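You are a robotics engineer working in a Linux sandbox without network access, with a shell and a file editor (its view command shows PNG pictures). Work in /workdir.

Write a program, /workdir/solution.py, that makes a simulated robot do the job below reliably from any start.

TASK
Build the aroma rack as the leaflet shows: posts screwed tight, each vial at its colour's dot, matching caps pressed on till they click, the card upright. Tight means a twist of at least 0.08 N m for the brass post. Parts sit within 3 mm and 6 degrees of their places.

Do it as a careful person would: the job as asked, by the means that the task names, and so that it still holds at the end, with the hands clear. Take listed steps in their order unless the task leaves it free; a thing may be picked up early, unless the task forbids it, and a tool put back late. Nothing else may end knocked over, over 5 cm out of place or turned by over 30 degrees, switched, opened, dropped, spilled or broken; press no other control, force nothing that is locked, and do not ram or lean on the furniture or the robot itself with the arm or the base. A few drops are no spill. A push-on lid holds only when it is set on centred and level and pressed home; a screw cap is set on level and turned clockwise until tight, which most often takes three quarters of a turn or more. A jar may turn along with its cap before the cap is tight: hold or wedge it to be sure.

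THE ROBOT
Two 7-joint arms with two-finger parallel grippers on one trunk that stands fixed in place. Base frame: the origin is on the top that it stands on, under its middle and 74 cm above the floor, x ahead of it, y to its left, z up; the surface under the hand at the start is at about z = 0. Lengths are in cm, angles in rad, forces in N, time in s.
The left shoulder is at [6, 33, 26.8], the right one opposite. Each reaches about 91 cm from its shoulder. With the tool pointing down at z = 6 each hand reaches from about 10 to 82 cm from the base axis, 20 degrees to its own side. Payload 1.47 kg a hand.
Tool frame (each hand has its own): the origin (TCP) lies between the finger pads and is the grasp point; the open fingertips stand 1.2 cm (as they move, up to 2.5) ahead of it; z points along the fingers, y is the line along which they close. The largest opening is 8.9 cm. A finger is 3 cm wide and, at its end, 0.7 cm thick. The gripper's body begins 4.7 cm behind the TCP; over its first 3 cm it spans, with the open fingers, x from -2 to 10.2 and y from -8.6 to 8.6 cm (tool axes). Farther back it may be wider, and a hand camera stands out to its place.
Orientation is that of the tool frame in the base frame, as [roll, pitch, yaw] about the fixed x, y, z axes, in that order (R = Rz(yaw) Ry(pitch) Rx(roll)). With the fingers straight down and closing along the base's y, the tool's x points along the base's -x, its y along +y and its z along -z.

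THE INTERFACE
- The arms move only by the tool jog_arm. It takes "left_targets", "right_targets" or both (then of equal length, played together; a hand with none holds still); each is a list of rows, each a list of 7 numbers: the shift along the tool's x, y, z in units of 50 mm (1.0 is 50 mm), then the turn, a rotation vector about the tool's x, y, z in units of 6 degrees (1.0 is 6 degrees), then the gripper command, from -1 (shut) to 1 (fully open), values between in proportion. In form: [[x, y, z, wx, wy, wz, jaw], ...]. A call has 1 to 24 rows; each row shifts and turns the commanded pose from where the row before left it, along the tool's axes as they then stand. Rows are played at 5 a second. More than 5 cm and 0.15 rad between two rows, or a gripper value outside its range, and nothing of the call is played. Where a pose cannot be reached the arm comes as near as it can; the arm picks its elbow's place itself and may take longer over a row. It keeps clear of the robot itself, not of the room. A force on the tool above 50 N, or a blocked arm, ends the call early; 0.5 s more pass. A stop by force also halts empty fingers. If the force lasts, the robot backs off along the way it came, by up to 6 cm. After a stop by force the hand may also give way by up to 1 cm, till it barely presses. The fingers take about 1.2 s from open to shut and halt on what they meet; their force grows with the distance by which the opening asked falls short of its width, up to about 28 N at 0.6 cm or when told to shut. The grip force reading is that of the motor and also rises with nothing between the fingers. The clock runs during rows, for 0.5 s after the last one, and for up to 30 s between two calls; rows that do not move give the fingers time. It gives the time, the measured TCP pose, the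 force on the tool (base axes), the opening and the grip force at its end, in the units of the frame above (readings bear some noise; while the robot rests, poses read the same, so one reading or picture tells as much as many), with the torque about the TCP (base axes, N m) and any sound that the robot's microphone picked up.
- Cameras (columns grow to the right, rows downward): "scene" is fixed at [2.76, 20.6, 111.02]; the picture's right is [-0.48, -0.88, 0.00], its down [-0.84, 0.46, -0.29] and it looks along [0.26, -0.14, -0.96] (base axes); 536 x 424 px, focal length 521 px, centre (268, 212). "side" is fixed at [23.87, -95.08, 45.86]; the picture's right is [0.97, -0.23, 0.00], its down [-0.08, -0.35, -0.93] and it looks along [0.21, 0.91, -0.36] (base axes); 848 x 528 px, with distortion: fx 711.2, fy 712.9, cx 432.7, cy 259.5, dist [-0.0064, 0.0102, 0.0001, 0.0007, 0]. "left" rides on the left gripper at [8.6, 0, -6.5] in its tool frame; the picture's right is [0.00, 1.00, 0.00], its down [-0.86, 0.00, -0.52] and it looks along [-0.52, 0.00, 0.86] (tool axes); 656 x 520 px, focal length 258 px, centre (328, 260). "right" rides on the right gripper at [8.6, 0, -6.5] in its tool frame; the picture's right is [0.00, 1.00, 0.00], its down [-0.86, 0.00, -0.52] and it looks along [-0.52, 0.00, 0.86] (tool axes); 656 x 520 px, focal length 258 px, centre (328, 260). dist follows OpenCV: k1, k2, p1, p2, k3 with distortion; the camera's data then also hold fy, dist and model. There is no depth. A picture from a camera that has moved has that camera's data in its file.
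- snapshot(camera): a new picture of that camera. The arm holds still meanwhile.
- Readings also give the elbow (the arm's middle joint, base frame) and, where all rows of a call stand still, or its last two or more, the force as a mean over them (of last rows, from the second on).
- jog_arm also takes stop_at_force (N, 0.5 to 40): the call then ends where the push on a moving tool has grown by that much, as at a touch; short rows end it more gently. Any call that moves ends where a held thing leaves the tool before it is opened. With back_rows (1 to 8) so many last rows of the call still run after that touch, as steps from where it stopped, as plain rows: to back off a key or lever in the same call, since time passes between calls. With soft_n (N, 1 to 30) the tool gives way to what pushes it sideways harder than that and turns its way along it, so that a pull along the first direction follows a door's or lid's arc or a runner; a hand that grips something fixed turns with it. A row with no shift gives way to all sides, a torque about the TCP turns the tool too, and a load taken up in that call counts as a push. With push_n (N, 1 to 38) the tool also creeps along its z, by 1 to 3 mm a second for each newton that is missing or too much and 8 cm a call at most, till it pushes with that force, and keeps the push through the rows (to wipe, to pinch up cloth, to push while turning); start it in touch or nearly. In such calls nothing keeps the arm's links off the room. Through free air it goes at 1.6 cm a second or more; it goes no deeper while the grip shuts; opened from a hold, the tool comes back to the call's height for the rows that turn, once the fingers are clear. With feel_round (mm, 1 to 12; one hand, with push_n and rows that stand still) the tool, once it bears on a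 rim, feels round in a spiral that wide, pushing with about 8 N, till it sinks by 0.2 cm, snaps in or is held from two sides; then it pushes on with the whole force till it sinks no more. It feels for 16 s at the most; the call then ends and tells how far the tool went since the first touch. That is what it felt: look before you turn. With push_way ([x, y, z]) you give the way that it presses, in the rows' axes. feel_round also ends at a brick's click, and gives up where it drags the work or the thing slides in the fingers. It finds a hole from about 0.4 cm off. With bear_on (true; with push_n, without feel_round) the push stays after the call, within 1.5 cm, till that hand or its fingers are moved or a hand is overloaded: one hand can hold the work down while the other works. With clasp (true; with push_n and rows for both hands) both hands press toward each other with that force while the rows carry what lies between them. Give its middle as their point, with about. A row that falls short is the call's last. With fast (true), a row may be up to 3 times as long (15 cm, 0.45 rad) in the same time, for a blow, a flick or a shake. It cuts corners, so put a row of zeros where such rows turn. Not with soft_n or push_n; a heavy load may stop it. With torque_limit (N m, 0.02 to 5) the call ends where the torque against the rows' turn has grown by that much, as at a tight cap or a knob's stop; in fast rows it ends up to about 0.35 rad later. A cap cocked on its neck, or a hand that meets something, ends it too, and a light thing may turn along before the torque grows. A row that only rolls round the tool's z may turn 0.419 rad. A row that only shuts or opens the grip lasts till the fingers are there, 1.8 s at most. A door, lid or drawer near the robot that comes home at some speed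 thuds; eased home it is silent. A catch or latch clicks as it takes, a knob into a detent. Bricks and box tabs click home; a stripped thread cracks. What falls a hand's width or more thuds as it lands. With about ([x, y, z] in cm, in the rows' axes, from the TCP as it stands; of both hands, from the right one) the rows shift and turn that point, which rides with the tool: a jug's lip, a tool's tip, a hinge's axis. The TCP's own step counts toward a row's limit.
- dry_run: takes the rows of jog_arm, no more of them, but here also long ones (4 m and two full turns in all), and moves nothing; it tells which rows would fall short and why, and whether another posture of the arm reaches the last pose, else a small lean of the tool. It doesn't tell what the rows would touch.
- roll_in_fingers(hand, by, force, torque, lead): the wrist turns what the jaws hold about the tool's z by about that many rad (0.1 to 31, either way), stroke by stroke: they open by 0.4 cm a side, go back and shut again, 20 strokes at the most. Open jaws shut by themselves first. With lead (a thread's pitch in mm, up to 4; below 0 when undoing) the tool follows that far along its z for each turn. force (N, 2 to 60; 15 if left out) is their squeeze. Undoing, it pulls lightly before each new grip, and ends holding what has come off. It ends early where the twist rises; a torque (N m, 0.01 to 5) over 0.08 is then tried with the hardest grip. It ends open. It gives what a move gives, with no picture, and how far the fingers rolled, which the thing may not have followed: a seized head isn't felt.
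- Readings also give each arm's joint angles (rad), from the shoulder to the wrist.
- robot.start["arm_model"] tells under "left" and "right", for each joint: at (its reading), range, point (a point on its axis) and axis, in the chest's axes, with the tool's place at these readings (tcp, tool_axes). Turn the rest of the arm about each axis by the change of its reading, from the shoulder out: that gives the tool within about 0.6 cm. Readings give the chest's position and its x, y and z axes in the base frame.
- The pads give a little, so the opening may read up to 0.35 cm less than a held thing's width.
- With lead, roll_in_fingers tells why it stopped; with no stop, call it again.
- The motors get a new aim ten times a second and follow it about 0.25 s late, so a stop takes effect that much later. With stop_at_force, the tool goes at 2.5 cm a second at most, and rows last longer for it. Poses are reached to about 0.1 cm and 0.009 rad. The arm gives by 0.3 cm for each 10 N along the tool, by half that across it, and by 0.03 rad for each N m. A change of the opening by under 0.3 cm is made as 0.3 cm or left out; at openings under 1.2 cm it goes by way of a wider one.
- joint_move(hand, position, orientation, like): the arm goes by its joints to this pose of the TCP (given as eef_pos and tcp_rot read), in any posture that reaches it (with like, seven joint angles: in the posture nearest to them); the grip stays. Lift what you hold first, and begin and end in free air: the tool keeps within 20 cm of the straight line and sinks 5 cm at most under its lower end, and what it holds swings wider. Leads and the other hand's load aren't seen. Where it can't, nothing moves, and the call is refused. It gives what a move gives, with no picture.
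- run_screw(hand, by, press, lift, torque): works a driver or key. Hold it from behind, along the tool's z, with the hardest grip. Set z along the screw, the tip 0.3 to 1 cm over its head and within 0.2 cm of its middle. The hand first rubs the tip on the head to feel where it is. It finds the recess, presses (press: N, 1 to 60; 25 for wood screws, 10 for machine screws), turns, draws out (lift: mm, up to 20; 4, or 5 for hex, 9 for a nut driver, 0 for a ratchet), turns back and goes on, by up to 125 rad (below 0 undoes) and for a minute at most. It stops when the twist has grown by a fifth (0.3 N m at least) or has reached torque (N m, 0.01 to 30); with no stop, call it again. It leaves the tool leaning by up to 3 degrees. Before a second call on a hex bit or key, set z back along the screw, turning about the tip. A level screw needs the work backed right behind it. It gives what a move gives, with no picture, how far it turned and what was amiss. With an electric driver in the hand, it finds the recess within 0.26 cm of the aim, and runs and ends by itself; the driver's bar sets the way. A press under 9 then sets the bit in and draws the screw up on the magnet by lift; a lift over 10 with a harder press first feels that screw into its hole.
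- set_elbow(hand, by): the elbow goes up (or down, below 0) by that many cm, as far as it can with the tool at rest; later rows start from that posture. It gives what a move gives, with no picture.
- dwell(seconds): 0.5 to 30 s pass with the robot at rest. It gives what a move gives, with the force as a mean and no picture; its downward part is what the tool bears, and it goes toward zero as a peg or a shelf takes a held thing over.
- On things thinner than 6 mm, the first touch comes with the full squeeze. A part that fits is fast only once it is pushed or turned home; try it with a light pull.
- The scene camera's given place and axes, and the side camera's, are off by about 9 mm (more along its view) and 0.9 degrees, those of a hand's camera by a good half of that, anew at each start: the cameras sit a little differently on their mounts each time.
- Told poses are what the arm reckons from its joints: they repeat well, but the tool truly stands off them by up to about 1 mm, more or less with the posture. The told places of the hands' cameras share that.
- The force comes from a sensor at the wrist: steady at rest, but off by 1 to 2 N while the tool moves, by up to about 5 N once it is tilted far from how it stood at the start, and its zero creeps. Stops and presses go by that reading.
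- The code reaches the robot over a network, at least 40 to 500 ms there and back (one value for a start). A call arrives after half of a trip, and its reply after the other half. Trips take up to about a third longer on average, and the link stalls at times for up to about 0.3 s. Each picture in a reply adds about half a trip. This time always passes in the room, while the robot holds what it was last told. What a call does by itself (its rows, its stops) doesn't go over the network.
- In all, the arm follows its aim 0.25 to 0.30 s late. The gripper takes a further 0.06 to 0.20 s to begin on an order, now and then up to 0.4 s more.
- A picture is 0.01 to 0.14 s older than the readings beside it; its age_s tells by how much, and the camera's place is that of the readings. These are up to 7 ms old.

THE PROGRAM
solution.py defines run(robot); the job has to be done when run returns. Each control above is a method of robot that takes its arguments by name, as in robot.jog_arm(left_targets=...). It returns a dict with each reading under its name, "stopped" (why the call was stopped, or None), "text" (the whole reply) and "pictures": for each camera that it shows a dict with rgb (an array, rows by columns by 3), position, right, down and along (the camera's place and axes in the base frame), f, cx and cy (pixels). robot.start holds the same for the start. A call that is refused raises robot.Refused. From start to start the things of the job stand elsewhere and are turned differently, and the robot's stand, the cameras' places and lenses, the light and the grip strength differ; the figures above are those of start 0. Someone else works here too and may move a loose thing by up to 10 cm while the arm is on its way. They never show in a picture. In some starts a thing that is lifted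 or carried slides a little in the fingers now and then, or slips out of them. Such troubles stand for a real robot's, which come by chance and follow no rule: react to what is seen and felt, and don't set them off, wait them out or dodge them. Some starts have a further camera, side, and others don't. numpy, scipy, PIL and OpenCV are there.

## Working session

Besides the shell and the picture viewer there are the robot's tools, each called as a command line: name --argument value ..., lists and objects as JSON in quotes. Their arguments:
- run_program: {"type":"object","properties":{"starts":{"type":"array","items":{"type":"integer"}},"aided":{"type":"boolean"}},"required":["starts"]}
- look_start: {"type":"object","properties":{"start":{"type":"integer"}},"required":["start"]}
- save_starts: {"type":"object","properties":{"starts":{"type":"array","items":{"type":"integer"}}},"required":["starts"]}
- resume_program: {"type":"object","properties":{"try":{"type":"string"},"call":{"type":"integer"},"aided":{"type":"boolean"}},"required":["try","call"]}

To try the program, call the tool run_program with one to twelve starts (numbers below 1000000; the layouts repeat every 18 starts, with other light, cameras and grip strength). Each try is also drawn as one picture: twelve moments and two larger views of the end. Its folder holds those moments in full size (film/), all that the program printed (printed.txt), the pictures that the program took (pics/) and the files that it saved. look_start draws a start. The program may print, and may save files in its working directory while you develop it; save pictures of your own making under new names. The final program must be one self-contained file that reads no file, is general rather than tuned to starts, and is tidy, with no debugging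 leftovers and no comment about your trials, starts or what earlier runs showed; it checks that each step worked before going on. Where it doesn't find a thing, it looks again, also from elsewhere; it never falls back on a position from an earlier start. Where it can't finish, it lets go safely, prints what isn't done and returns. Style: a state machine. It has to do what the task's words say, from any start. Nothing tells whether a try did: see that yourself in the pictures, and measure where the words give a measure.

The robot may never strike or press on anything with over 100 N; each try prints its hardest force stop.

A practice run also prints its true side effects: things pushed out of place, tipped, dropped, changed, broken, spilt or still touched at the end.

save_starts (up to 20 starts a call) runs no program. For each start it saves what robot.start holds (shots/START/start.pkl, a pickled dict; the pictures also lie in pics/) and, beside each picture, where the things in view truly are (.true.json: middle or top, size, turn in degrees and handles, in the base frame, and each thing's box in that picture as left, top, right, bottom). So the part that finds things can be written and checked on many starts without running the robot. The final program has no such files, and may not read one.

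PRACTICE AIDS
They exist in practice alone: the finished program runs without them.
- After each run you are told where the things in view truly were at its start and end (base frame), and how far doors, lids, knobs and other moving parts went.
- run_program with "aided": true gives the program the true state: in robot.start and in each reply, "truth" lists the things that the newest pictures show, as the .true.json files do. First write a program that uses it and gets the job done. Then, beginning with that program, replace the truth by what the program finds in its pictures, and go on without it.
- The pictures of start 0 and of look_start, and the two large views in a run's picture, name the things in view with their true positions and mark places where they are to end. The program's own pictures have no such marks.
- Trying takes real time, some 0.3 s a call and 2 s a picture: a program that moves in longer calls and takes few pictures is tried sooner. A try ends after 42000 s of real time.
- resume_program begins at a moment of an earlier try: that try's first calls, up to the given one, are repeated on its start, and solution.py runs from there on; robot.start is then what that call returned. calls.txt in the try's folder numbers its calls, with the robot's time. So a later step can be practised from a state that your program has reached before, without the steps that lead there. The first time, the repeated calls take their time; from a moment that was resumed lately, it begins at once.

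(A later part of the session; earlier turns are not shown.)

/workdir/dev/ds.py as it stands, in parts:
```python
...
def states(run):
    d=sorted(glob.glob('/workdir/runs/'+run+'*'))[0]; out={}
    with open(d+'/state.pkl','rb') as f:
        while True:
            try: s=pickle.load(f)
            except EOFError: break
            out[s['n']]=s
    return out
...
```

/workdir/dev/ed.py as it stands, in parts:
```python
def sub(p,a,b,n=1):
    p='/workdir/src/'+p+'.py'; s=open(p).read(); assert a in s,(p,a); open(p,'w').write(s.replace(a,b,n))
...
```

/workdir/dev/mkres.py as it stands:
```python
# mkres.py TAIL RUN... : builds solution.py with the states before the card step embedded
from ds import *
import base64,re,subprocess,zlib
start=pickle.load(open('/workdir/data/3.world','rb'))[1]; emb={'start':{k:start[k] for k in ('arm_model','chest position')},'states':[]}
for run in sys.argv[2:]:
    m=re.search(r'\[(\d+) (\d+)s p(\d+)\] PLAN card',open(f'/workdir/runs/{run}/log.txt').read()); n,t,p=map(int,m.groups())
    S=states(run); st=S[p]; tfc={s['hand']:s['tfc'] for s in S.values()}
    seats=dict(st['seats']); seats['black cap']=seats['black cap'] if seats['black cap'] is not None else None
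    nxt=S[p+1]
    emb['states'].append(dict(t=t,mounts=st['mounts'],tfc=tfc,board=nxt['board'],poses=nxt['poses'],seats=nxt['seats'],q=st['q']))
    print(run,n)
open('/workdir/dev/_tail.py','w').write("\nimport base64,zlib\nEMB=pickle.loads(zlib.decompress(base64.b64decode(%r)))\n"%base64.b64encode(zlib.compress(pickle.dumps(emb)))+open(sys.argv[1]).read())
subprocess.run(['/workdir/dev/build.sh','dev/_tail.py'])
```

resume_program --try "030_start411" --call 468 --aided true

```text
start 411: the program ran to its end; ended at 1176 s after 125 calls; force stops 0; side effects: none; picture: runs/035_start411/film.png
truly, at the start (base frame, cm): aroma rack base middle [21.1, 7.5, 2.6], turned 82.0 degrees; holed rail middle [47.9, 18.7, 1.4], turned -157.0 degrees; cherry vial middle [33.2, 32.2, 5.8], turned -90.0 degrees; lemon vial middle [30.2, 39.2, 5.8], turned -90.0 degrees; mint vial middle [40.2, 32.2, 5.8], turned -90.0 degrees; violet vial middle [23.2, 39.2, 5.8], turned -90.0 degrees; pepper vial middle [37.2, 39.2, 5.8], turned -90.0 degrees; key card middle [45.2, -20.8, 5.4], turned -90.0 degrees; brass post middle [18.2, 30.7, 1.4], turned -180.0 degrees; brass post middle [15.7, -13.5, 0.8], turned -34.0 degrees; red vial cap middle [30.2, -24.8, 1.8], turned -90.0 degrees; yellow vial cap middle [34.9, -19.6, 1.8], turned 56.0 degrees; green vial cap middle [39.6, -25.2, 1.8], turned 82.0 degrees; purple vial cap middle [41.5, -16.9, 1.8], turned 104.0 degrees; black vial cap middle [24.5, -30.0, 1.8], turned -152.0 degrees; beige work board middle [35.7, 7.2, 1.6], turned -90.0 degrees
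truly, at the end (base frame, cm): aroma rack base middle [27.6, 7.2, 2.6], turned 99.0 degrees; holed rail middle [28.1, 3.2, 7.8], turned -81.0 degrees; cherry vial middle [29.5, -5.4, 7.0], turned -110.0 degrees; lemon vial middle [28.8, -1.1, 7.0], turned 24.0 degrees; mint vial middle [28.0, 3.2, 7.0], turned -78.0 degrees; violet vial middle [27.3, 7.6, 7.0], turned -111.0 degrees; pepper vial middle [26.6, 11.8, 7.0], turned 85.0 degrees; key card middle [25.0, 21.2, 7.6], turned 99.0 degrees; brass post middle [30.1, -9.2, 5.9], turned 42.0 degrees; brass post middle [25.9, 15.7, 5.9], turned 171.0 degrees; red vial cap middle [29.5, -5.4, 11.6], turned -66.0 degrees; yellow vial cap middle [28.8, -1.1, 11.6], turned -144.0 degrees; green vial cap middle [28.0, 3.2, 11.6], turned -87.0 degrees; purple vial cap middle [27.3, 7.6, 11.6], turned 174.0 degrees; black vial cap middle [26.6, 11.8, 11.6], turned 67.0 degrees
The aroma rack is built.
```

```bash
cd /workdir; for r in runs/03[3-5]_*; do echo == $r; grep -E "DROP|PLAN|TROUBLE|grip|verify|REVISIT|END|gauged|lowered|PUSH" $r/log.txt | cut -c1-220; done
```

```text
== runs/033_start399
== runs/034_start403
[12 1243s p2] DROP move 0.3 z 20 [ 36.32 -33.44  21.9 ] [{'name': 'key card', 'centre': [43.0, -32.9, 1.0], 'size': [7.0, 0.3, 9.0], 'yaw': -49.0, 'tilt': 90, 'foot_top_z': [0.9, 1.2]}] 
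[18 1252s p4] PLAN card seat right 2.03 0.00 0.83 6.00 
[26 1272s p6] grip 7.00 27.30 [-0.45  0.81  2.22] 
[34 1289s p9] gauged 1.37 right joints allow a turn about the tool's z of: [2.967, -3.316] | heard: thud 
[39 1297s p10] lowered (np.float64(0.0), np.float64(0.0)) [ 0.13 -0.05  0.81] [-1.6  0.6  4.2] right joints allow a turn about the tool's z of: [2.967, -3.316] 
[43 1302s p11] lowered (np.float64(0.1), np.float64(0.0)) [-0.03  0.    0.79] [-1.5  1.   4.1] right joints allow a turn about the tool's z of: [2.967, -3.316] 
[47 1307s p12] lowered (np.float64(-0.1), np.float64(0.0)) [ 0.02 -0.03  0.86] [-1.2  0.1  4.3] right joints allow a turn about the tool's z of: [2.967, -3.316] 
[51 1312s p13] lowered (np.float64(0.0), np.float64(0.1)) [-0.06  0.04  0.81] [-1.6  0.5  4.2] right joints allow a turn about the tool's z of: [2.967, -3.316] 
[55 1317s p14] lowered (np.float64(0.0), np.float64(-0.1)) [ 0.04 -0.04  0.84] [-1.4  1.1  4.1] right joints allow a turn about the tool's z of: [2.967, -3.316] 
[59 1322s p15] lowered (np.float64(0.2), np.float64(0.0)) [-0.    0.03  0.83] [-1.6  0.6  4.5] right joints allow a turn about the tool's z of: [2.967, -3.316] 
[63 1328s p16] lowered (np.float64(-0.2), np.float64(0.0)) [-0.03  0.03  0.84] [-1.5  0.8  4.2] right joints allow a turn about the tool's z of: [2.967, -3.316] 
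[67 1333s p17] lowered (np.float64(0.0), np.float64(0.2)) [-0.02 -0.04  0.84] [-1.6  0.8  4.7] right joints allow a turn about the tool's z of: [2.967, -3.316] 
[71 1338s p18] lowered (np.float64(0.0), np.float64(-0.2)) [0.07 0.04 0.86] [-1.2  1.   3. ] right joints allow a turn about the tool's z of: [2.967, -3.316] 
[73 1340s p19] TROUBLE insert the card does not go down to its place 
[79 1354s p20] lowered (np.float64(0.0), np.float64(0.0)) [-0.01  0.06 -0.1 ] [-2.   1.2  0.2] right joints allow a turn about the tool's z of: [1.222, -5.934] 
[88 1368s p23] PUSH card left -1.27 [5.36 9.61 0.  ] 
[106 1407s p26] PLAN card seat right 3.36 0.00 0.72 6.00 
[116 1432s p28] grip 7.00 26.80 [-0.73 -0.06  2.01] 
[124 1449s p31] gauged 1.46 right joints allow a turn about the tool's z of: [6.109, -1.396] 
[129 1456s p32] lowered (np.float64(0.0), np.float64(0.0)) [ 0.14 -0.05  0.77] [-0.9  0.3  3.2] right joints allow a turn about the tool's z of: [6.109, -1.396] 
[133 1461s p33] lowered (np.float64(0.1), np.float64(0.0)) [ 0.02 -0.02  0.77] [-0.8  0.2  3.4] right joints allow a turn about the tool's z of: [6.109, -1.396] 
[137 1467s p34] lowered (np.float64(-0.1), np.float64(0.0)) [0.03 0.01 0.8 ] [-1.  -0.1  3.1] right joints allow a turn about the tool's z of: [6.109, -1.396] 
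[141 1472s p35] lowered (np.float64(0.0), np.float64(0.1)) [-0.03 -0.05  0.78] [-0.8  0.3  3.7] right joints allow a turn about the tool's z of: [6.109, -1.396] 
[145 1477s p36] lowered (np.float64(0.0), np.float64(-0.1)) [0.01 0.01 0.81] [-1.4  0.3  2.7] right joints allow a turn about the tool's z of: [6.109, -1.396] 
[149 1482s p37] lowered (np.float64(0.2), np.float64(0.0)) [-0.03  0.06  0.77] [-0.6  0.2  2.7] right joints allow a turn about the tool's z of: [6.109, -1.396] 
[153 1487s p38] lowered (np.float64(-0.2), np.float64(0.0)) [ 0.04 -0.03  0.82] [-0.9  0.4  3.1] right joints allow a turn about the tool's z of: [6.109, -1.396] 
[157 1493s p39] lowered (np.float64(0.0), np.float64(0.2)) [-0.    0.02  0.8 ] [-1.3  0.8  3. ] right joints allow a turn about the tool's z of: [6.109, -1.396] 
[161 1498s p40] lowered (np.float64(0.0), np.float64(-0.2)) [-0.01  0.02  0.78] [-1.5  0.5  2.2] right joints allow a turn about the tool's z of: [6.109, -1.396] 
[163 1500s p41] TROUBLE insert the card does not go down to its place 
[169 1513s p42] lowered (np.float64(0.0), np.float64(0.0)) [0.01 0.04 0.01] [-1.8  0.4  1.5] right joints allow a turn about the tool's z of: [4.363, -3.142] 
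[178 1526s p45] PLAN card seat right 4.80 0.00 1.10 6.00 
[187 1545s p47] grip 7.00 26.70 [-1.64  1.42  2.4 ] 
[195 1563s p50] gauged 0.92 right joints allow a turn about the tool's z of: [2.967, -3.316] 
[200 1570s p51] lowered (np.float64(0.0), np.float64(0.0)) [0.06 0.03 0.11] [-1.3  0.2  3.2] right joints allow a turn about the tool's z of: [4.363, -3.316] 
[203 1574s p52] verify 0.21 [ 0.   -0.    0.17] | err [ 0.55  1.32 -0.84] tilt 24 est 0.3
[203 1574s p52] TROUBLE verify the card leans in its slot 
[258 1678s p69] REVISIT card 
[276 1710s p74] verify 0.73 [-0.01 -0.   -0.12] | err [ 0.29  1.57 -1.13] tilt 23 est 0.2
[282 1720s p76] TROUBLE inspect the rail is no longer in its seat 
[288 1729s p78] PUSH rail left 2.40 [0.86 3.91 0.  ] 
[304 1765s p81] PUSH rail left 4.38 [2.23 3.32 0.  ] 
[318 1803s p84] PUSH rail right 2.45 [-0.85 -3.91  0.  ] 
[324 1820s p85] TROUBLE push the rail could not be reached 
[332 1833s p87] PUSH rail left 2.48 [-0.86 -3.91  0.  ] 
[339 1852s p88] TROUBLE push the rail could not be reached 
[347 1866s p90] PUSH rail right 2.97 [-0.86 -3.91  0.  ] 
[353 1883s p91] TROUBLE push the rail could not be reached 
[361 1896s p93] TROUBLE push the rail cannot be gripped 
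[363 1902s p93] END 
== runs/035_start411
[12 1008s p2] DROP move 0.6 z 22 [30.99  8.9  23.51] [{'name': 'key card', 'centre': [38.0, 5.7, 1.0], 'size': [7.0, 0.3, 9.0], 'yaw': -80.0, 'tilt': 90, 'foot_top_z': [0.9, 1.2]}] 
[39 1048s p11] PLAN card seat left 1.96 0.00 0.78 14.21 
[49 1076s p13] grip 7.00 27.30 [ 0.52 -0.42 -0.72] 
[57 1092s p16] gauged 0.09 left joints allow a turn about the tool's z of: [3.316, -2.967] 
[62 1098s p17] lowered (np.float64(0.0), np.float64(0.0)) [-0.07  0.02  1.25] [0.1 0.1 0.1] left joints allow a turn about the tool's z of: [3.316, -2.967] 
[66 1102s p18] lowered (np.float64(0.1), np.float64(0.0)) [ 0.06 -0.02  1.19] [ 0.5 -1.1 -0.9] left joints allow a turn about the tool's z of: [3.316, -2.967] 
[70 1105s p19] lowered (np.float64(-0.1), np.float64(0.0)) [0.05 0.04 1.26] [0.1 0.2 0.3] left joints allow a turn about the tool's z of: [3.316, -2.967] 
[74 1110s p20] lowered (np.float64(0.0), np.float64(0.1)) [-0.   -0.    0.07] [ 0.  -0.6  0.3] left joints allow a turn about the tool's z of: [3.316, -2.967] 
[77 1113s p21] verify 0.42 [ 0.    0.02 -0.27] | err [-0.38  0.01 -0.23] tilt 5 est 0.3
[77 1113s p21] TROUBLE verify the card leans in its slot 
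[89 1130s p25] REVISIT card 
[113 1164s p31] verify 0.82 [-0.01 -0.    0.12] | err [0.03 0.16 0.16] tilt 0 est 0.2
[121 1176s p33] END 
```

View /workdir/runs/034_start403/film.png

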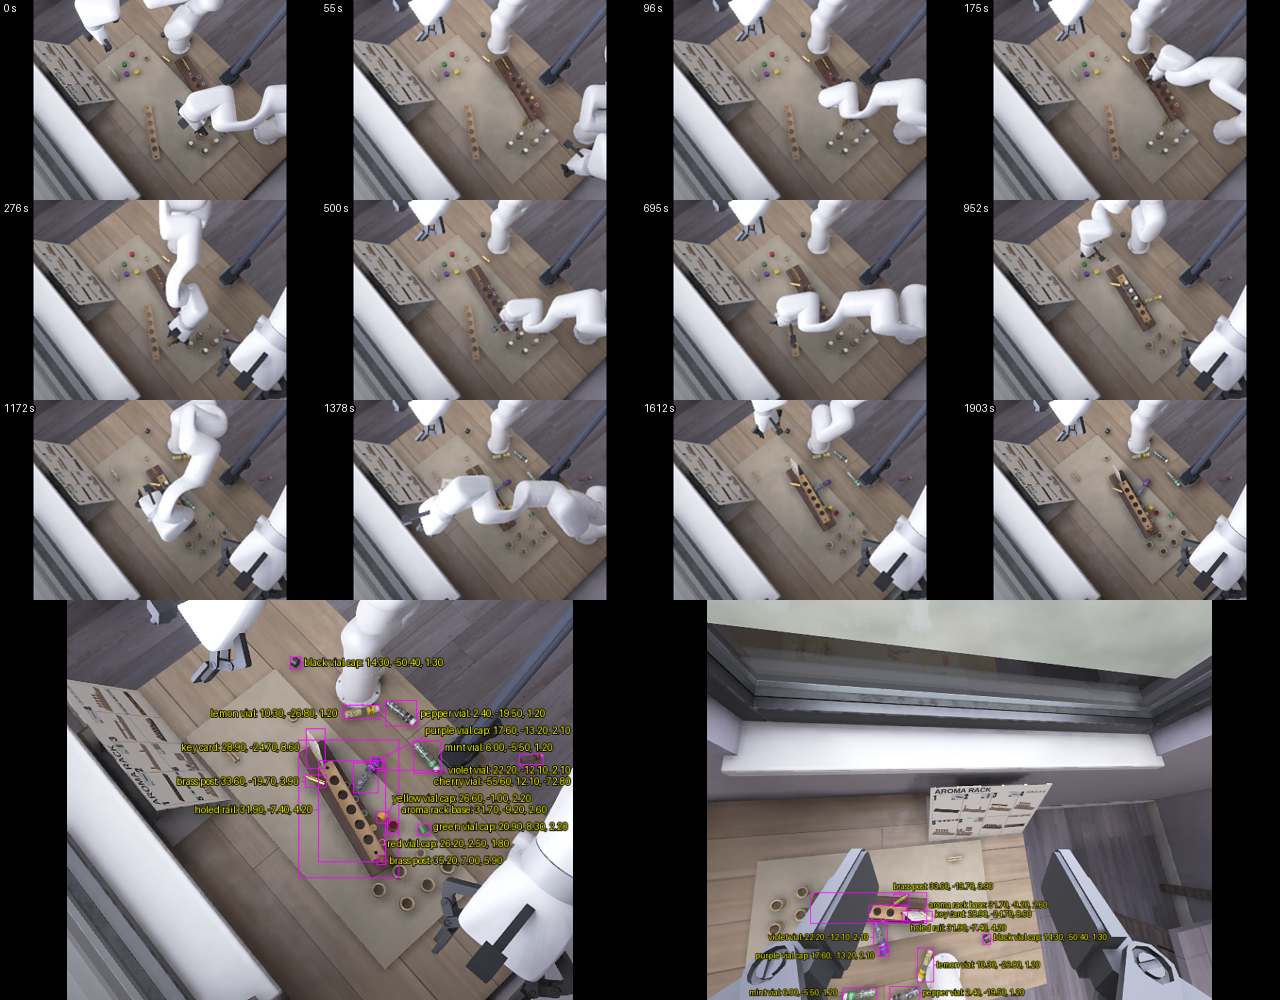

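```bash
cd /workdir; head -30 runs/034_start403/log.txt | cut -c1-230; cat runs/033_start399/log.txt | cut -c1-230; cd dev; cat ds.py | head -40; python - <<'E'
from ds import *
S=states('034_start403')
for k in sorted(S)[:10]:
    print(k,[(t['name'],t['centre'],t['tilt']) for t in (S[k]['truth'] or [])])
E
```

```text
[3 1223s p1] confirm card 0.65 [ 0.08 -0.   -0.  ] | err [-0.02 -0.05 -0.  ] tilt 0 est 0.1
[6 1230s p2] confirm card 0.66 [-0.04 -0.01 -0.  ] | err [-0.06 -0.07 -0.  ] tilt 0 est 0.1
[12 1243s p2] DROP move 0.3 z 20 [ 36.32 -33.44  21.9 ] [{'name': 'key card', 'centre': [43.0, -32.9, 1.0], 'size': [7.0, 0.3, 9.0], 'yaw': -49.0, 'tilt': 90, 'foot_top_z': [0.9, 1.2]}] 
[18 1252s p4] PLAN card seat right 2.03 0.00 0.83 6.00 
[21 1262s p5] confirm card 0.91 [ 0.03 -0.   -0.07] | err [-0.09  0.03  0.01] tilt 90 est 89.7
[24 1268s p6] confirm card 0.90 [-0.01 -0.01 -0.05] | err [-0.09  0.02 -0.  ] tilt 90 est 89.2
[26 1272s p6] grip 7.00 27.30 [-0.45  0.81  2.22] 
[27 1272s p7] in hand 0.88 [-0.02 -0.02 -0.03] [-0.12  0.12  0.19] 7.00 | err [-0.08  0.02 -0.06] tilt 90 est 89.1 true in hand [ 1.43 -0.03  3.45]
[30 1276s p8] in hand 0.82 [ 0.02  0.   -0.03] [-0.01  0.03  0.01] 7.00 | err [-0.1  -0.01  0.02] tilt 90 est 89.3 true in hand [ 1.38 -0.04  3.48]
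[33 1282s p9] in hand 0.62 [-0.02 -0.    0.01] [ 0.01 -0.18 -0.01] 7.00 | err [0.02 0.05 0.1 ] tilt 2 est 0.9 true in hand [1.38 0.08 3.53]
[34 1289s p9] gauged 1.37 right joints allow a turn about the tool's z of: [2.967, -3.316] | heard: thud 
[37 1293s p10] in hand 0.40 [-0.01 -0.    0.02] [ 0.01 -0.17  0.  ] 7.00 | err [ 0.05  0.06 -1.2 ] tilt 1 est 0.6 true in hand [1.45 0.05 3.62]
[37 1293s p10] confirm base 0.32 [0.04 0.06 0.  ] | err [-0.08  0.13 -0.57] tilt 0 est 0.2
[39 1297s p10] lowered (np.float64(0.0), np.float64(0.0)) [ 0.13 -0.05  0.81] [-1.6  0.6  4.2] right joints allow a turn about the tool's z of: [2.967, -3.316] 
[40 1297s p11] in hand 0.52 [-0.01 -0.    0.02] [ 0.02 -0.13 -0.01] 7.00 | err [-0.04 -0.01 -1.3 ] tilt 1 est 0.9 true in hand [ 1.37 -0.02  3.49]
[43 1302s p11] lowered (np.float64(0.1), np.float64(0.0)) [-0.03  0.    0.79] [-1.5  1.   4.1] right joints allow a turn about the tool's z of: [2.967, -3.316] 
[44 1302s p12] in hand 0.55 [-0.01 -0.    0.02] [ 0.02 -0.14 -0.01] 7.00 | err [ 0.01 -0.02 -1.31] tilt 1 est 0.8 true in hand [1.35 0.01 3.51]
[47 1307s p12] lowered (np.float64(-0.1), np.float64(0.0)) [ 0.02 -0.03  0.86] [-1.2  0.1  4.3] right joints allow a turn about the tool's z of: [2.967, -3.316] 
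[48 1307s p13] in hand 0.57 [-0.01 -0.    0.02] [ 0.02 -0.15 -0.01] 7.00 | err [-0.04 -0.05 -1.28] tilt 1 est 0.3 true in hand [ 1.39 -0.02  3.52]
[51 1312s p13] lowered (np.float64(0.0), np.float64(0.1)) [-0.06  0.04  0.81] [-1.6  0.5  4.2] right joints allow a turn about the tool's z of: [2.967, -3.316] 
[52 1312s p14] in hand 0.59 [-0.01 -0.01  0.02] [ 0.03 -0.14 -0.02] 7.00 | err [-0.07 -0.04 -1.29] tilt 1 est 1.1 true in hand [ 1.39 -0.04  3.49]
[55 1317s p14] lowered (np.float64(0.0), np.float64(-0.1)) [ 0.04 -0.04  0.84] [-1.4  1.1  4.1] right joints allow a turn about the tool's z of: [2.967, -3.316] 
[56 1317s p15] in hand 0.65 [-0.01 -0.01  0.02] [ 0.03 -0.15 -0.02] 7.00 | err [-0.   -0.05 -1.27] tilt 1 est 0.8 true in hand [ 1.35 -0.03  3.56]
[59 1322s p15] lowered (np.float64(0.2), np.float64(0.0)) [-0.    0.03  0.83] [-1.6  0.6  4.5] right joints allow a turn about the tool's z of: [2.967, -3.316] 
[60 1322s p16] in hand 0.66 [-0.01 -0.01  0.02] [ 0.03 -0.14 -0.01] 7.00 | err [-0.08 -0.02 -1.29] tilt 0 est 0.8 true in hand [ 1.41 -0.01  3.49]
[63 1328s p16] lowered (np.float64(-0.2), np.float64(0.0)) [-0.03  0.03  0.84] [-1.5  0.8  4.2] right joints allow a turn about the tool's z of: [2.967, -3.316] 
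[64 1328s p17] in hand 0.68 [-0.01 -0.01  0.02] [ 0.03 -0.12 -0.02] 7.00 | err [-0.07  0.05 -1.21] tilt 0 est 0.5 true in hand [1.48 0.04 3.54]
[67 1333s p17] lowered (np.float64(0.0), np.float64(0.2)) [-0.02 -0.04  0.84] [-1.6  0.8  4.7] right joints allow a turn about the tool's z of: [2.967, -3.316] 
[68 1333s p18] in hand 0.70 [-0.01 -0.    0.01] [ 0.02 -0.09 -0.01] 7.00 | err [-0.1   0.07 -1.31] tilt 0 est 0.6 true in hand [1.41 0.06 3.46]
[71 1338s p18] lowered (np.float64(0.0), np.float64(-0.2)) [0.07 0.04 0.86] [-1.2  1.   3. ] right joints allow a turn about the tool's z of: [2.967, -3.316] 
[3 1092s p1] confirm card 0.06 [ 0.15 -0.1   0.  ] | err [  5.06 -15.15  -0.  ] tilt 0 est 0.1
import sys,pickle,time; sys.path.insert(0,'/workdir/dev')
from lib import *
from viz import tile
np.set_printoptions(precision=2,suppress=True,linewidth=220)
ALL=list(range(18))+[108,115]
def load(s):
    d=pickle.load(open(f'/workdir/data/{s}.pkl','rb')); mounts={h:np.eye(4) for h in HANDS}; views=[]
    for l in d['log']:
        p=dict(l['pic']); p['rgb']=cv2.imdecode(p['rgb'],1)
        v=View(p,camera_pose(p),l['cam'],l['tool'],l['opening'],mounts); v.tag=l['tag']; v.raw=p['rgb']; views.append(v)
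    return views,d['truth'],d['start']
def get(truth,name): return [t for t in truth if name in t['name']]
def draw(v,items,scale=2,crop=None,hiders=()):
    im=cv2.resize(np.ascontiguousarray(v.raw[:,:,::-1]),None,fx=scale,fy=scale,interpolation=cv2.INTER_CUBIC)
    allp=[]
    for o,f in items:
        P,T=o.seen(f,v,hiders)
        for u in v.project(P):
            allp.append(u); cv2.circle(im,tuple(np.round(((u+0.5)*scale-0.5)*16).astype(int)),14,(0,255,0),-1,cv2.LINE_AA,4)
    if crop is not None:
        c=(v.project(np.array(crop[0],float))+0.5)*scale
        im=cv2.getRectSubPix(im,(crop[1],crop[1] if len(crop)<3 else crop[2]),tuple(map(float,np.round(c))))
    return im
def vortho(v,frame,xr,yr,res=0.02,grid=1):
    import viz
    return viz.ortho(v.raw,frame[:3,3],frame[:3,0],frame[:3,1],xr,yr,res,grid,pr=v.project)
def loadcal(s):
    views,truth,start=load(s); m,F=pickle.load(open(f'/workdir/data/{s}.cal','rb')); views[0].mounts.update(m)
    w=World(); b=get(truth,'board')[0]; w.board=flat_pose(*b['centre'][:2],0,(b['yaw']+90)*DEG); w.base.pose=F
    return views,truth,w,start
import glob
def states(run):
    d=sorted(glob.glob('/workdir/runs/'+run+'*'))[0]; out={}
    with open(d+'/state.pkl','rb') as f:
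        while True:
            try: s=pickle.load(f)
            except EOFError: break
            out[s['n']]=s
    return out
def view_of(s,mounts=None):
1 [('aroma rack base', [30.6, -12.5, 2.6], 0), ('holed rail', [30.2, -10.7, 4.2], 3), ('cherry vial', [-55.6, 12.1, -72.8], 90), ('lemon vial', [10.3, -26.8, 1.2], 90), ('mint vial', [25.5, -4.8, 2.1], 90), ('violet vial', [30.9, -12.7, 9.6], 3), ('pepper vial', [2.4, -19.5, 1.2], 90), ('key card', [45.2, -40.8, 5.4], 0), ('brass post', [33.8, 3.8, 5.9], 0), ('brass post', [32.5, -22.8, 3.9], 90), ('red vial cap', [33.0, 0.2, 5.1], 3), ('yellow vial cap', [32.4, -3.6, 5.2], 3), ('green vial cap', [20.9, 8.3, 2.2], 85), ('purple vial cap', [30.9, -12.5, 14.3], 3), ('black vial cap', [14.3, -50.4, 1.3], 90), ('aroma rack leaflet', [62.6, -51.8, 13.3], 0)]
2 [('aroma rack base', [30.6, -12.5, 2.6], 0), ('holed rail', [30.2, -10.7, 4.2], 3), ('cherry vial', [-55.6, 12.1, -72.8], 90), ('lemon vial', [10.3, -26.8, 1.2], 90), ('mint vial', [25.5, -4.8, 2.1], 90), ('violet vial', [30.9, -12.7, 9.6], 3), ('pepper vial', [2.4, -19.5, 1.2], 90), ('key card', [45.2, -40.8, 5.4], 0), ('brass post', [33.8, 3.8, 5.9], 0), ('brass post', [32.5, -22.8, 3.9], 90), ('red vial cap', [33.0, 0.2, 5.1], 3), ('yellow vial cap', [32.4, -3.6, 5.2], 3), ('green vial cap', [20.9, 8.3, 2.2], 85), ('purple vial cap', [30.9, -12.5, 14.3], 3), ('black vial cap', [14.3, -50.4, 1.3], 90), ('aroma rack leaflet', [62.6, -51.8, 13.3], 0)]
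3 [('aroma rack base', [30.6, -12.5, 2.6], 0), ('holed rail', [30.2, -10.7, 4.2], 3), ('cherry vial', [-55.6, 12.1, -72.8], 90), ('lemon vial', [10.3, -26.8, 1.2], 90), ('mint vial', [25.5, -4.8, 2.1], 90), ('violet vial', [30.9, -12.7, 9.6], 3), ('pepper vial', [2.4, -19.5, 1.2], 90), ('key card', [43.0, -32.9, 1.0], 90), ('brass post', [33.8, 3.8, 5.9], 0), ('brass post', [32.5, -22.8, 3.9], 90), ('red vial cap', [33.0, 0.2, 5.1], 3), ('yellow vial cap', [32.4, -3.6, 5.2], 3), ('green vial cap', [20.9, 8.3, 2.2], 85), ('purple vial cap', [30.9, -12.5, 14.3], 3), ('black vial cap', [14.3, -50.4, 1.3], 90), ('beige work board', [35.7, -12.8, 1.6], 0)]
4 [('aroma rack base', [30.6, -12.5, 2.6], 0), ('holed rail', [30.2, -10.7, 4.2], 3), ('cherry vial', [-55.6, 12.1, -72.8], 90), ('lemon vial', [10.3, -26.8, 1.2], 90), ('mint vial', [25.5, -4.8, 2.1], 90), ('violet vial', [30.9, -12.7, 9.6], 3), ('pepper vial', [2.4, -19.5, 1.2], 90), ('key card', [43.0, -32.9, 1.0], 90), ('brass post', [33.8, 3.8, 5.9], 0), ('brass post', [32.5, -22.8, 3.9], 90), ('red vial cap', [33.0, 0.2, 5.1], 3), ('yellow vial cap', [32.4, -3.6, 5.2], 3), ('green vial cap', [20.9, 8.3, 2.2], 85), ('purple vial cap', [30.9, -12.5, 14.3], 3), ('black vial cap', [14.3, -50.4, 1.3], 90), ('beige work board', [35.7, -12.8, 1.6], 0)]
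5 [('aroma rack base', [30.6, -12.5, 2.6], 0), ('holed rail', [30.2, -10.7, 4.2], 3), ('cherry vial', [-55.6, 12.1, -72.8], 90), ('lemon vial', [10.3, -26.8, 1.2], 90), ('mint vial', [25.5, -4.8, 2.1], 90), ('violet vial', [30.9, -12.7, 9.6], 3), ('pepper vial', [2.4, -19.5, 1.2], 90), ('key card', [43.0, -32.9, 1.0], 90), ('brass post', [33.8, 3.8, 5.9], 0), ('brass post', [32.5, -22.8, 3.9], 90), ('red vial cap', [33.0, 0.2, 5.1], 3), ('yellow vial cap', [32.4, -3.6, 5.2], 3), ('green vial cap', [20.9, 8.3, 2.2], 85), ('purple vial cap', [30.9, -12.5, 14.3], 3), ('black vial cap', [14.3, -50.4, 1.3], 90), ('beige work board', [35.7, -12.8, 1.6], 0)]
6 [('aroma rack base', [30.6, -12.5, 2.6], 0), ('holed rail', [30.2, -10.7, 4.2], 3), ('cherry vial', [-55.6, 12.1, -72.8], 90), ('lemon vial', [10.3, -26.8, 1.2], 90), ('mint vial', [25.5, -4.8, 2.1], 90), ('violet vial', [30.9, -12.7, 9.6], 3), ('pepper vial', [2.4, -19.5, 1.2], 90), ('key card', [43.0, -32.9, 1.0], 90), ('brass post', [33.8, 3.8, 5.9], 0), ('brass post', [32.5, -22.8, 3.9], 90), ('red vial cap', [33.0, 0.2, 5.1], 3), ('yellow vial cap', [32.4, -3.6, 5.2], 3), ('green vial cap', [20.9, 8.3, 2.2], 85), ('purple vial cap', [30.9, -12.5, 14.3], 3), ('black vial cap', [14.3, -50.4, 1.3], 90), ('beige work board', [35.7, -12.8, 1.6], 0)]
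7 [('aroma rack base', [30.6, -12.5, 2.6], 0), ('holed rail', [30.2, -10.7, 4.2], 3), ('cherry vial', [-55.6, 12.1, -72.8], 90), ('lemon vial', [10.3, -26.8, 1.2], 90), ('mint vial', [25.5, -4.8, 2.1], 90), ('violet vial', [30.9, -12.7, 9.6], 3), ('pepper vial', [2.4, -19.5, 1.2], 90), ('key card', [43.0, -32.9, 1.0], 90), ('brass post', [33.8, 3.8, 5.9], 0), ('brass post', [32.5, -22.8, 3.9], 90), ('red vial cap', [33.0, 0.2, 5.1], 3), ('yellow vial cap', [32.4, -3.6, 5.2], 3), ('green vial cap', [20.9, 8.3, 2.2], 85), ('purple vial cap', [30.9, -12.5, 14.3], 3), ('black vial cap', [14.3, -50.4, 1.3], 90), ('beige work board', [35.7, -12.8, 1.6], 0)]
8 [('aroma rack base', [30.6, -12.5, 2.6], 0), ('holed rail', [30.2, -10.7, 4.2], 3), ('cherry vial', [-55.6, 12.1, -72.8], 90), ('lemon vial', [10.3, -26.8, 1.2], 90), ('mint vial', [25.5, -4.8, 2.1], 90), ('violet vial', [30.9, -12.7, 9.6], 3), ('pepper vial', [2.4, -19.5, 1.2], 90), ('key card', [42.9, -32.9, 7.0], 90), ('brass post', [33.8, 3.8, 5.9], 0), ('brass post', [32.5, -22.8, 3.9], 90), ('red vial cap', [33.0, 0.2, 5.1], 3), ('yellow vial cap', [32.4, -3.6, 5.2], 3), ('green vial cap', [20.9, 8.3, 2.2], 85), ('purple vial cap', [30.9, -12.5, 14.3], 3), ('black vial cap', [14.3, -50.4, 1.3], 90), ('beige work board', [35.7, -12.8, 1.6], 0)]
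9 [('aroma rack base', [30.6, -12.5, 2.6], 0), ('holed rail', [30.2, -10.7, 4.2], 3), ('cherry vial', [-55.6, 12.1, -72.8], 90), ('lemon vial', [10.3, -26.8, 1.2], 90), ('mint vial', [25.5, -4.8, 2.1], 90), ('violet vial', [30.9, -12.7, 9.6], 3), ('pepper vial', [2.4, -19.5, 1.2], 90), ('key card', [28.2, -26.7, 19.7], 2), ('brass post', [33.8, 3.8, 5.9], 0), ('brass post', [32.5, -22.8, 3.9], 90), ('red vial cap', [33.0, 0.2, 5.1], 3), ('yellow vial cap', [32.4, -3.6, 5.2], 3), ('green vial cap', [20.9, 8.3, 2.2], 85), ('purple vial cap', [30.9, -12.5, 14.3], 3), ('black vial cap', [14.3, -50.4, 1.3], 90), ('beige work board', [35.7, -12.8, 1.6], 0)]
10 [('aroma rack base', [30.6, -12.5, 2.6], 0), ('holed rail', [30.1, -10.7, 4.2], 3), ('cherry vial', [-55.6, 12.1, -72.8], 90), ('lemon vial', [10.3, -26.8, 1.2], 90), ('mint vial', [6.0, -5.5, 1.2], 90), ('violet vial', [22.1, -13.2, 2.9], 108), ('pepper vial', [2.4, -19.5, 1.2], 90), ('key card', [28.2, -26.7, 10.9], 1), ('brass post', [33.8, 3.8, 5.9], 0), ('brass post', [32.5, -22.8, 3.9], 90), ('red vial cap', [26.2, 2.5, 1.8], 180), ('yellow vial cap', [26.6, -1.0, 2.2], 90), ('green vial cap', [20.9, 8.3, 2.2], 85), ('purple vial cap', [17.6, -12.7, 1.5], 108), ('black vial cap', [14.3, -50.4, 1.3], 90), ('beige work board', [35.7, -12.8, 1.6], 0)]
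```

```bash
cd /workdir/dev; PYTHONPATH=. python - <<'E'
from ed import *
sub('z_job.py' if False else '/workdir/src/z_job.py' if False else 'z_job.py', 'XXXX', 'XXXX') if False else None
E
cat ed.py; (echo "SEED, MODE = 2, 'move'"; cat p11.py) > _p.py; python mkres.py _p.py 030_start396 030_start411
```

```text
def sub(p,a,b,n=1):
    p='/workdir/src/'+p+'.py'; s=open(p).read(); assert a in s,(p,a); open(p,'w').write(s.replace(a,b,n))
def cut(p,a,z,b):
    """replace from a up to (not including) z"""
    p='/workdir/src/'+p+'.py'; s=open(p).read(); i=s.index(a); j=s.index(z,i+1) if z else len(s); open(p,'w').write(s[:i]+b+s[j:])
030_start396 540
030_start411 468
```

resume_program --try "030_start396" --call 540 --aided true

```text
start 396: the program ran to its end; ended at 1119 s after 28 calls; force stops 0; side effects: none; picture: runs/036_start396/film.png
truly, at the start (base frame, cm): aroma rack base middle [22.7, 6.3, 2.6], turned 86.0 degrees; holed rail middle [43.6, 14.7, 1.4], turned 56.0 degrees; cherry vial middle [32.0, 32.9, 5.8], turned -91.0 degrees; lemon vial middle [29.1, 39.9, 5.8], turned -91.0 degrees; mint vial middle [39.0, 32.8, 5.8], turned -91.0 degrees; violet vial middle [22.1, 40.1, 5.8], turned -91.0 degrees; pepper vial middle [36.1, 39.8, 5.8], turned -91.0 degrees; key card middle [43.0, -20.3, 5.4], turned -91.0 degrees; brass post middle [19.1, 32.6, 1.7], turned 119.0 degrees; brass post middle [23.6, -17.0, 3.7], turned -91.0 degrees; red vial cap middle [26.2, -29.2, 1.8], turned 84.0 degrees; yellow vial cap middle [31.1, -19.2, 1.8], turned 133.0 degrees; green vial cap middle [35.4, -26.7, 1.8], turned -6.0 degrees; purple vial cap middle [40.0, -14.9, 1.8], turned 88.0 degrees; black vial cap middle [23.0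, -22.3, 1.8], turned 154.0 degrees; beige work board middle [34.0, 7.9, 1.6], turned -91.0 degrees
truly, at the end (base frame, cm): aroma rack base middle [23.1, 8.2, 2.6], turned 88.0 degrees; holed rail middle [22.7, 4.2, 7.8], turned -92.0 degrees; cherry vial middle [22.5, -4.5, 7.0], turned 86.0 degrees; lemon vial middle [22.6, -0.1, 7.0], turned 90.0 degrees; mint vial middle [22.7, 4.2, 7.0], turned -122.0 degrees; violet vial middle [22.8, 8.6, 7.0], turned 161.0 degrees; pepper vial middle [23.0, 13.0, 7.0], turned 56.0 degrees; key card middle [28.6, 2.3, 2.6], turned -86.0 degrees; brass post middle [22.3, -8.3, 5.9], turned 42.0 degrees; brass post middle [23.0, 16.8, 5.9], turned -146.0 degrees; red vial cap middle [22.5, -4.5, 11.6], turned 127.0 degrees; yellow vial cap middle [22.6, -0.1, 11.6], turned -93.0 degrees; green vial cap middle [22.7, 4.2, 11.6], turned -157.0 degrees; purple vial cap middle [22.8, 8.6, 11.6], turned 12.0 degrees; black vial cap middle [23.0, 13.0, 11.6], turned 33.0 degrees
Not done (the card cannot be gripped): card.
```

resume_program --try "030_start411" --call 468 --aided true

```text
start 411: the program ran to its end; ended at 1156 s after 112 calls; force stops 0; side effects: none; picture: runs/037_start411/film.png
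truly, at the start (base frame, cm): aroma rack base middle [21.1, 7.5, 2.6], turned 82.0 degrees; holed rail middle [47.9, 18.7, 1.4], turned -157.0 degrees; cherry vial middle [33.2, 32.2, 5.8], turned -90.0 degrees; lemon vial middle [30.2, 39.2, 5.8], turned -90.0 degrees; mint vial middle [40.2, 32.2, 5.8], turned -90.0 degrees; violet vial middle [23.2, 39.2, 5.8], turned -90.0 degrees; pepper vial middle [37.2, 39.2, 5.8], turned -90.0 degrees; key card middle [45.2, -20.8, 5.4], turned -90.0 degrees; brass post middle [18.2, 30.7, 1.4], turned -180.0 degrees; brass post middle [15.7, -13.5, 0.8], turned -34.0 degrees; red vial cap middle [30.2, -24.8, 1.8], turned -90.0 degrees; yellow vial cap middle [34.9, -19.6, 1.8], turned 56.0 degrees; green vial cap middle [39.6, -25.2, 1.8], turned 82.0 degrees; purple vial cap middle [41.5, -16.9, 1.8], turned 104.0 degrees; black vial cap middle [24.5, -30.0, 1.8], turned -152.0 degrees; beige work board middle [35.7, 7.2, 1.6], turned -90.0 degrees
truly, at the end (base frame, cm): aroma rack base middle [27.6, 7.2, 2.6], turned 99.0 degrees; holed rail middle [28.1, 3.2, 7.8], turned -81.0 degrees; cherry vial middle [29.5, -5.4, 7.0], turned -110.0 degrees; lemon vial middle [28.8, -1.1, 7.0], turned 24.0 degrees; mint vial middle [28.0, 3.2, 7.0], turned -78.0 degrees; violet vial middle [27.3, 7.6, 7.0], turned -111.0 degrees; pepper vial middle [26.6, 11.8, 7.0], turned 85.0 degrees; key card middle [25.0, 21.3, 7.6], turned 99.0 degrees; brass post middle [30.1, -9.2, 5.9], turned 42.0 degrees; brass post middle [25.9, 15.7, 5.9], turned 171.0 degrees; red vial cap middle [29.5, -5.4, 11.6], turned -66.0 degrees; yellow vial cap middle [28.8, -1.1, 11.6], turned -144.0 degrees; green vial cap middle [28.0, 3.2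, 11.6], turned -87.0 degrees; purple vial cap middle [27.3, 7.6, 11.6], turned 174.0 degrees; black vial cap middle [26.6, 11.8, 11.6], turned 67.0 degrees
The aroma rack is built.
```

```bash
cd /workdir; for r in runs/03[6-7]_*; do echo == $r; grep -E "DROP|PLAN|TROUBLE|grip|verify|REVISIT|END|gauged|PUSH" $r/log.txt | cut -c1-200; done
```

```text
== runs/036_start396
[13 1094s p2] DROP move 0.5 z 22 [30.73  6.55 23.94] [{'name': 'key card', 'centre': [28.6, 2.3, 2.6], 'size': [7.0, 0.3, 9.0], 'yaw': -86.0, 'tilt': 71, 'foot_top_z': [0.9, 4.3]}] 
[22 1109s p5] TROUBLE push the card cannot be gripped 
[24 1118s p5] END 
== runs/037_start411
[12 1008s p2] DROP move 0.5 z 20 [33.18  4.21 22.3 ] [{'name': 'key card', 'centre': [43.4, 2.2, 1.0], 'size': [7.0, 0.3, 9.0], 'yaw': -47.0, 'tilt': 90, 'foot_top_z': [0.9, 1.2]}] 
[39 1046s p11] PLAN card seat left 1.53 0.00 0.35 6.00 
[48 1069s p13] grip 7.00 27.80 [ 0.23 -0.48  1.2 ] 
[57 1085s p16] gauged 0.06 left joints allow a turn about the tool's z of: [3.316, -2.967] 
[69 1099s p19] verify 0.32 [-0.04  0.05  0.37] | err [0.31 0.03 0.4 ] tilt 5 est 0.4
[69 1099s p19] TROUBLE verify the card leans in its slot 
[81 1115s p23] REVISIT card 
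[100 1145s p28] verify 0.78 [0.04 0.01 0.03] | err [0.07 0.11 0.07] tilt 0 est 0.1
[108 1156s p30] END 
```

```bash
cd /workdir; sed -n '248,324p' src/i_grip.py; sed -n 1,100p src/j_hands.py
```

```text
    def next_carry(self, part, seats):
        """The next carry on the part's way to a seat: that seat, or None for a place in between, and the carry."""
        base, kind, options = self.world.base.pose, part.kind, []
        if kind == "card" and is_lying(part.pose):
            seats, grips = [seats[0], seats[0] @ flat_pose(0, 0, 0, math.pi)], EDGE_GRIPS
        else:
            grips = SEAT_GRIPS[kind] if part.pose[2, 2] > 0.7 else []
        for seat in seats:
            carry = self.carry(part, [(0.0, base @ seat)], grips, apply(base, (ROW_X, 0, 0)))
            options += [(carry.cost, seat, carry)] if carry else []
        detour = DETOUR if options else 0.0
        if kind in PAINTED:
            near = (part.pose[:3, 3] + apply(base, seats[0][:3, 3])) / 2
            for goals, grips in ((self.stands, STAND_GRIPS), (self.couches, LAY_GRIPS)):
                if all(option[0] > detour + 0.5 for option in options):
                    carry = self.carry(part, goals(part, near), grips[kind])
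                    options += [(carry.cost + detour, None, carry)] if carry else []
                detour += DETOUR
        return min(options, key=lambda option: option[0], default=(0, None, None))[1:]

    def shifts(self, part):
        """Level shifts, as (cost, shift), that would slide a hemmed-in part into the open; the best come first."""
        world, frame = self.world, part.pose
        along = frame[:3, 0] if part.kind == "rail" else frame[:3, 2] if is_lying(frame) else None
        if along is None:
            ways = [(0.0, level(angle * DEG)) for angle in range(0, 360, 30)]
        else:
            ways = [(0.8 * (skew != 0), level(heading(along) + (back + skew) * DEG))
                    for back in (0, 180) for skew in symmetric(0, 20)]
        options = []
        for (cost, way), far in itertools.product(ways, (4, 7, 11, 16)):
            path = np.array([shifted(frame, step * way) for step in range(far + 1)])
            over_ground = clearance(world.ground(), place_spheres(path, COVERS[part.kind]))
            gaps = np.minimum(self.room_for(part, path, 5.0), 5 + 20 * over_ground)
            end = middle_of(part, path[-1])[:2]
            if gaps.min() > min(gaps[0], 0) - 0.25 and ((TABLE_LOW + 10 < end) & (end < TABLE_HIGH - 10)).all():
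                options.append((cost + 0.12 * far - self.room_for(part, path[-1:], 4.0)[0], far * way))
        return sorted(options, key=lambda option: option[0])

    def push(self, part):
        """A stroke of the shut fingertips that slides the part into the open, as a carry; None if there is none."""
        leans = [lean for lean in itertools.product(symmetric(0, 15, 30), repeat=2) if math.hypot(*lean) < 35]
        turns = np.array([pose(rotation=tool_down(yaw * DEG, pitch * DEG, roll * DEG))
                          for yaw in range(0, 360, 30) for pitch, roll in leans])
        turns = turns @ pose(-reach_of_tips(0.0) * EZ)
        fingers, body = place_spheres(turns, hand_spheres(0.0)), place_spheres(part.pose, COVERS[part.kind])
        turns[:, 2, 3] -= (fingers[..., 2] - fingers[..., 3]).min(1)
        rise, best = self.rise(part, part.pose), None
        for cost, shift in self.shifts(part)[:12]:
            if best is not None and best.cost < cost + 1:
                break
            way = unit(shift)
            *rear, radius = body[np.argmin(body[:, :3] @ way - body[:, 3])]
            tips = rear - (radius + 2.3) * way
            tips[2] = max(rear[2] - radius, self.world.floor(tips + np.outer((-1.5, 0, 1.5), way)).max()) + 0.28
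            starts, stroke = shifted(turns, tips), shift + 1.5 * way
            costs = cost + 4 * (1 + starts[:, 2, 2]) + np.abs(starts[:, :3, 0] @ way)
            steps = [(height * EZ, ()) for height in (0, 1.5, 3, 5, 7)]
            steps += [(share * stroke + height * EZ, [part]) for share in np.linspace(1, 0.1, 10) for height in (0, 4)]
            for step, without in steps:
                todo = np.flatnonzero(costs < np.inf)
                if len(todo):
                    gaps = np.min(self.planner.hand_gaps(shifted(starts[todo], step), 0.0, without), 0)
                    costs[todo[gaps < 0.15]] = np.inf
            todo = np.argsort(costs)[:min(60, np.isfinite(costs).sum())]
            lines = np.stack([shifted(starts[todo], step)
                              for step in (rise * EZ, 0, stroke / 2, stroke, stroke + rise * EZ)], 1)
            for hand in HANDS if len(todo) else ():
                postures, strain = self.planner.postures(hand, lines, 0.0)
                strain += costs[todo] + 0.5 * self.failures[part, hand]
                index = np.argmin(strain)
                if strain[index] < (np.inf if best is None else best.cost):
                    ways = [Way(0.0, shifted(part.pose, moved), lines[index, row], rise, postures[index])
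                            for moved, row in ((0, 1), (shift, 3))]
                    best = Carry(strain[index], hand, Grip(0.0, None, 0.0, 0.0), *ways)
        return best


# ---------------------------------------------------------------------------------------------
# Taking and setting down
# ---------------------------------------------------------------------------------------------

TOUCH = 5.0
# How far a held part may have moved: as the fingers shut, while they hold it, and once it has slid.
# The axes are those of the finger pads, with z downward.
SHUT_DOUBT = np.array([0.03, 0.03, 0.003, 0.003, 0.003, 0.003])
HELD_DOUBT = np.array([0.003, 0.003, 0.05, 0.001, 0.003, 0.001])
SLID_DOUBT = np.array([0.02, 0.003, 0.15, 0.001, 0.02, 0.001])
SLIDES = [(slide, 0) for slide in (0.35, 0.8, 1.3, 1.9)]
SWINGS = [(0.2, swing * DEG) for swing in symmetric(2, 5, 9, 14, 20)]
# The offsets at which a part that has caught on a rim is lowered again, along and across the pads.
FEELERS = 0.1 * np.array([(0, 0), (1, 0), (-1, 0), (0, 1), (0, -1), (2, 0), (-2, 0), (0, 2), (0, -2)])
HOLDER_DEPTHS = {"post": RING_HEIGHT, "vial": CUP_HEIGHT, "card": CARD_STAND[2]}


class Hands:
    """Takes a part, carries it and sets it down, looking and feeling at each step."""

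    def __init__(self, body, eyes):
        self.body, self.eyes, self.world = body, eyes, eyes.world
        self.grips = GripPlanner(body.planner)
        self.part = self.carry = self.hand = self.origin = self.width = self.score = None

    @property
    def is_holding(self):
        return self.hand is not None and self.body.load[self.hand] is not None

    @property
    def is_by_edges(self):
        return self.part.kind == "card" and self.carry.grip.width == CARD[0]

    def matched(self, frame, like):
        """The part's pose, turned about its own symmetry to be nearest to the other pose."""
        if self.part.kind in PAINTED:
            return pose(frame[:3, 3], align(like[:3, 2], frame[:3, 2]) @ like[:3, :3])
        return min(frame @ symmetries(self.part.kind), key=lambda option: gap(option, like)[1])

    def tool_for(self, frame):
        return frame @ inverse(self.body.load[self.hand][1])

    def held_pose(self):
        return self.body.tool(self.hand) @ self.body.load[self.hand][1]

    def height_over(self, frame):
        return self.held_pose()[2, 3] - frame[2, 3]

    def approach(self, part, carry):
        """Brings the open fingers down around the part, having looked again where it is."""
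        body, eyes, hand, grip, way = self.body, self.eyes, carry.hand, carry.grip, carry.pick
        self.part, self.carry, self.hand = part, carry, hand
        cramped = body.planner.arm_gap(hand, way.posture[None], OPEN)[0] < 0
        body.reach(hand, shifted(way.tool, way.rise * EZ), way.posture, grip.opening if cramped else OPEN)
        views = [eyes.snap(hand)]
        eyes.review(views, [part])
        if not eyes.confirm(part, views, SURE / 2 if part.kind in PAINTED else SURE):
            raise Lost(part, "is not at its place")
        tool = self.matched(part.pose, way.frame) @ grip.tool
        if self.grips.squeeze(part, tool[None], grip, 0.04)[0] == np.inf:
            raise Trouble(f"the {part.name} needs another grip")
        body.jaw[hand] = grip.opening
        body.go(hand, shifted(tool, way.rise * EZ), speed=6, settle=5)
        body.retreat[hand] = body.aim[hand]
        if not body.move(hand, tool, stop_at_force=TOUCH):
            note("touched", body.tool(hand)[:3, 3] - tool[:3, 3], sound(body))
            if not body.reading["stopped"] or gap(body.tool(hand), tool)[0] > 0.25:
                raise Lost(part, "could not be reached")
            body.go(hand, shifted(body.aim[hand], 0.08 * EZ))
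        close = [eyes.snap(hand)]
        if eyes.in_view(part, close) > 0.25:
            if eyes.refit(part, close)[0] < SURE / 3 or not eyes.confirm(part, views + close, SURE / 2):
                raise Lost(part, "has left its place")
        self.origin = self.matched(part.pose, way.frame)
        aside = (self.origin @ grip.tool - body.tool(hand))[:3, 3] * (1, 1, 0)
        if length(aside) > 0.05:
            body.go(hand, shifted(body.aim[hand], aside), stop_at_force=TOUCH)
        if self.is_by_edges:
            body.move(hand, shifted(body.aim[hand], -0.15 * EZ), speed=1, stop_at_force=TOUCH)
        body.heard = []

    def lift(self):
        """Shuts the fingers on the part and raises it clear of the things around."""
        body, part, hand, grip = self.body, self.part, self.hand, self.carry.grip
        self.width = body.set_jaw(hand, 0.0)
        note("grip", self.width, body.reading[hand + "_grip_force"], body.force(hand))
        if not -min(0.45, grip.width / 2) < self.width - grip.width < 0.25:
            raise Lost(part, "is not between the fingers")
        body.load[hand], self.score = (part, inverse(body.tool(hand)) @ self.origin), 0.0
        self.check_load(SHUT_DOUBT)
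        body.go(hand, shifted(body.aim[hand], 2.5 * EZ), speed=4, settle=0)
        body.back_off(hand)
        self.check_load()

    def feel_load(self):
        if self.body.opening(self.hand) < self.width - min(0.4, self.width / 2):
            self.part.last, self.part.pose = middle_of(self.part, self.held_pose()), None
            self.body.load[self.hand] = None
```

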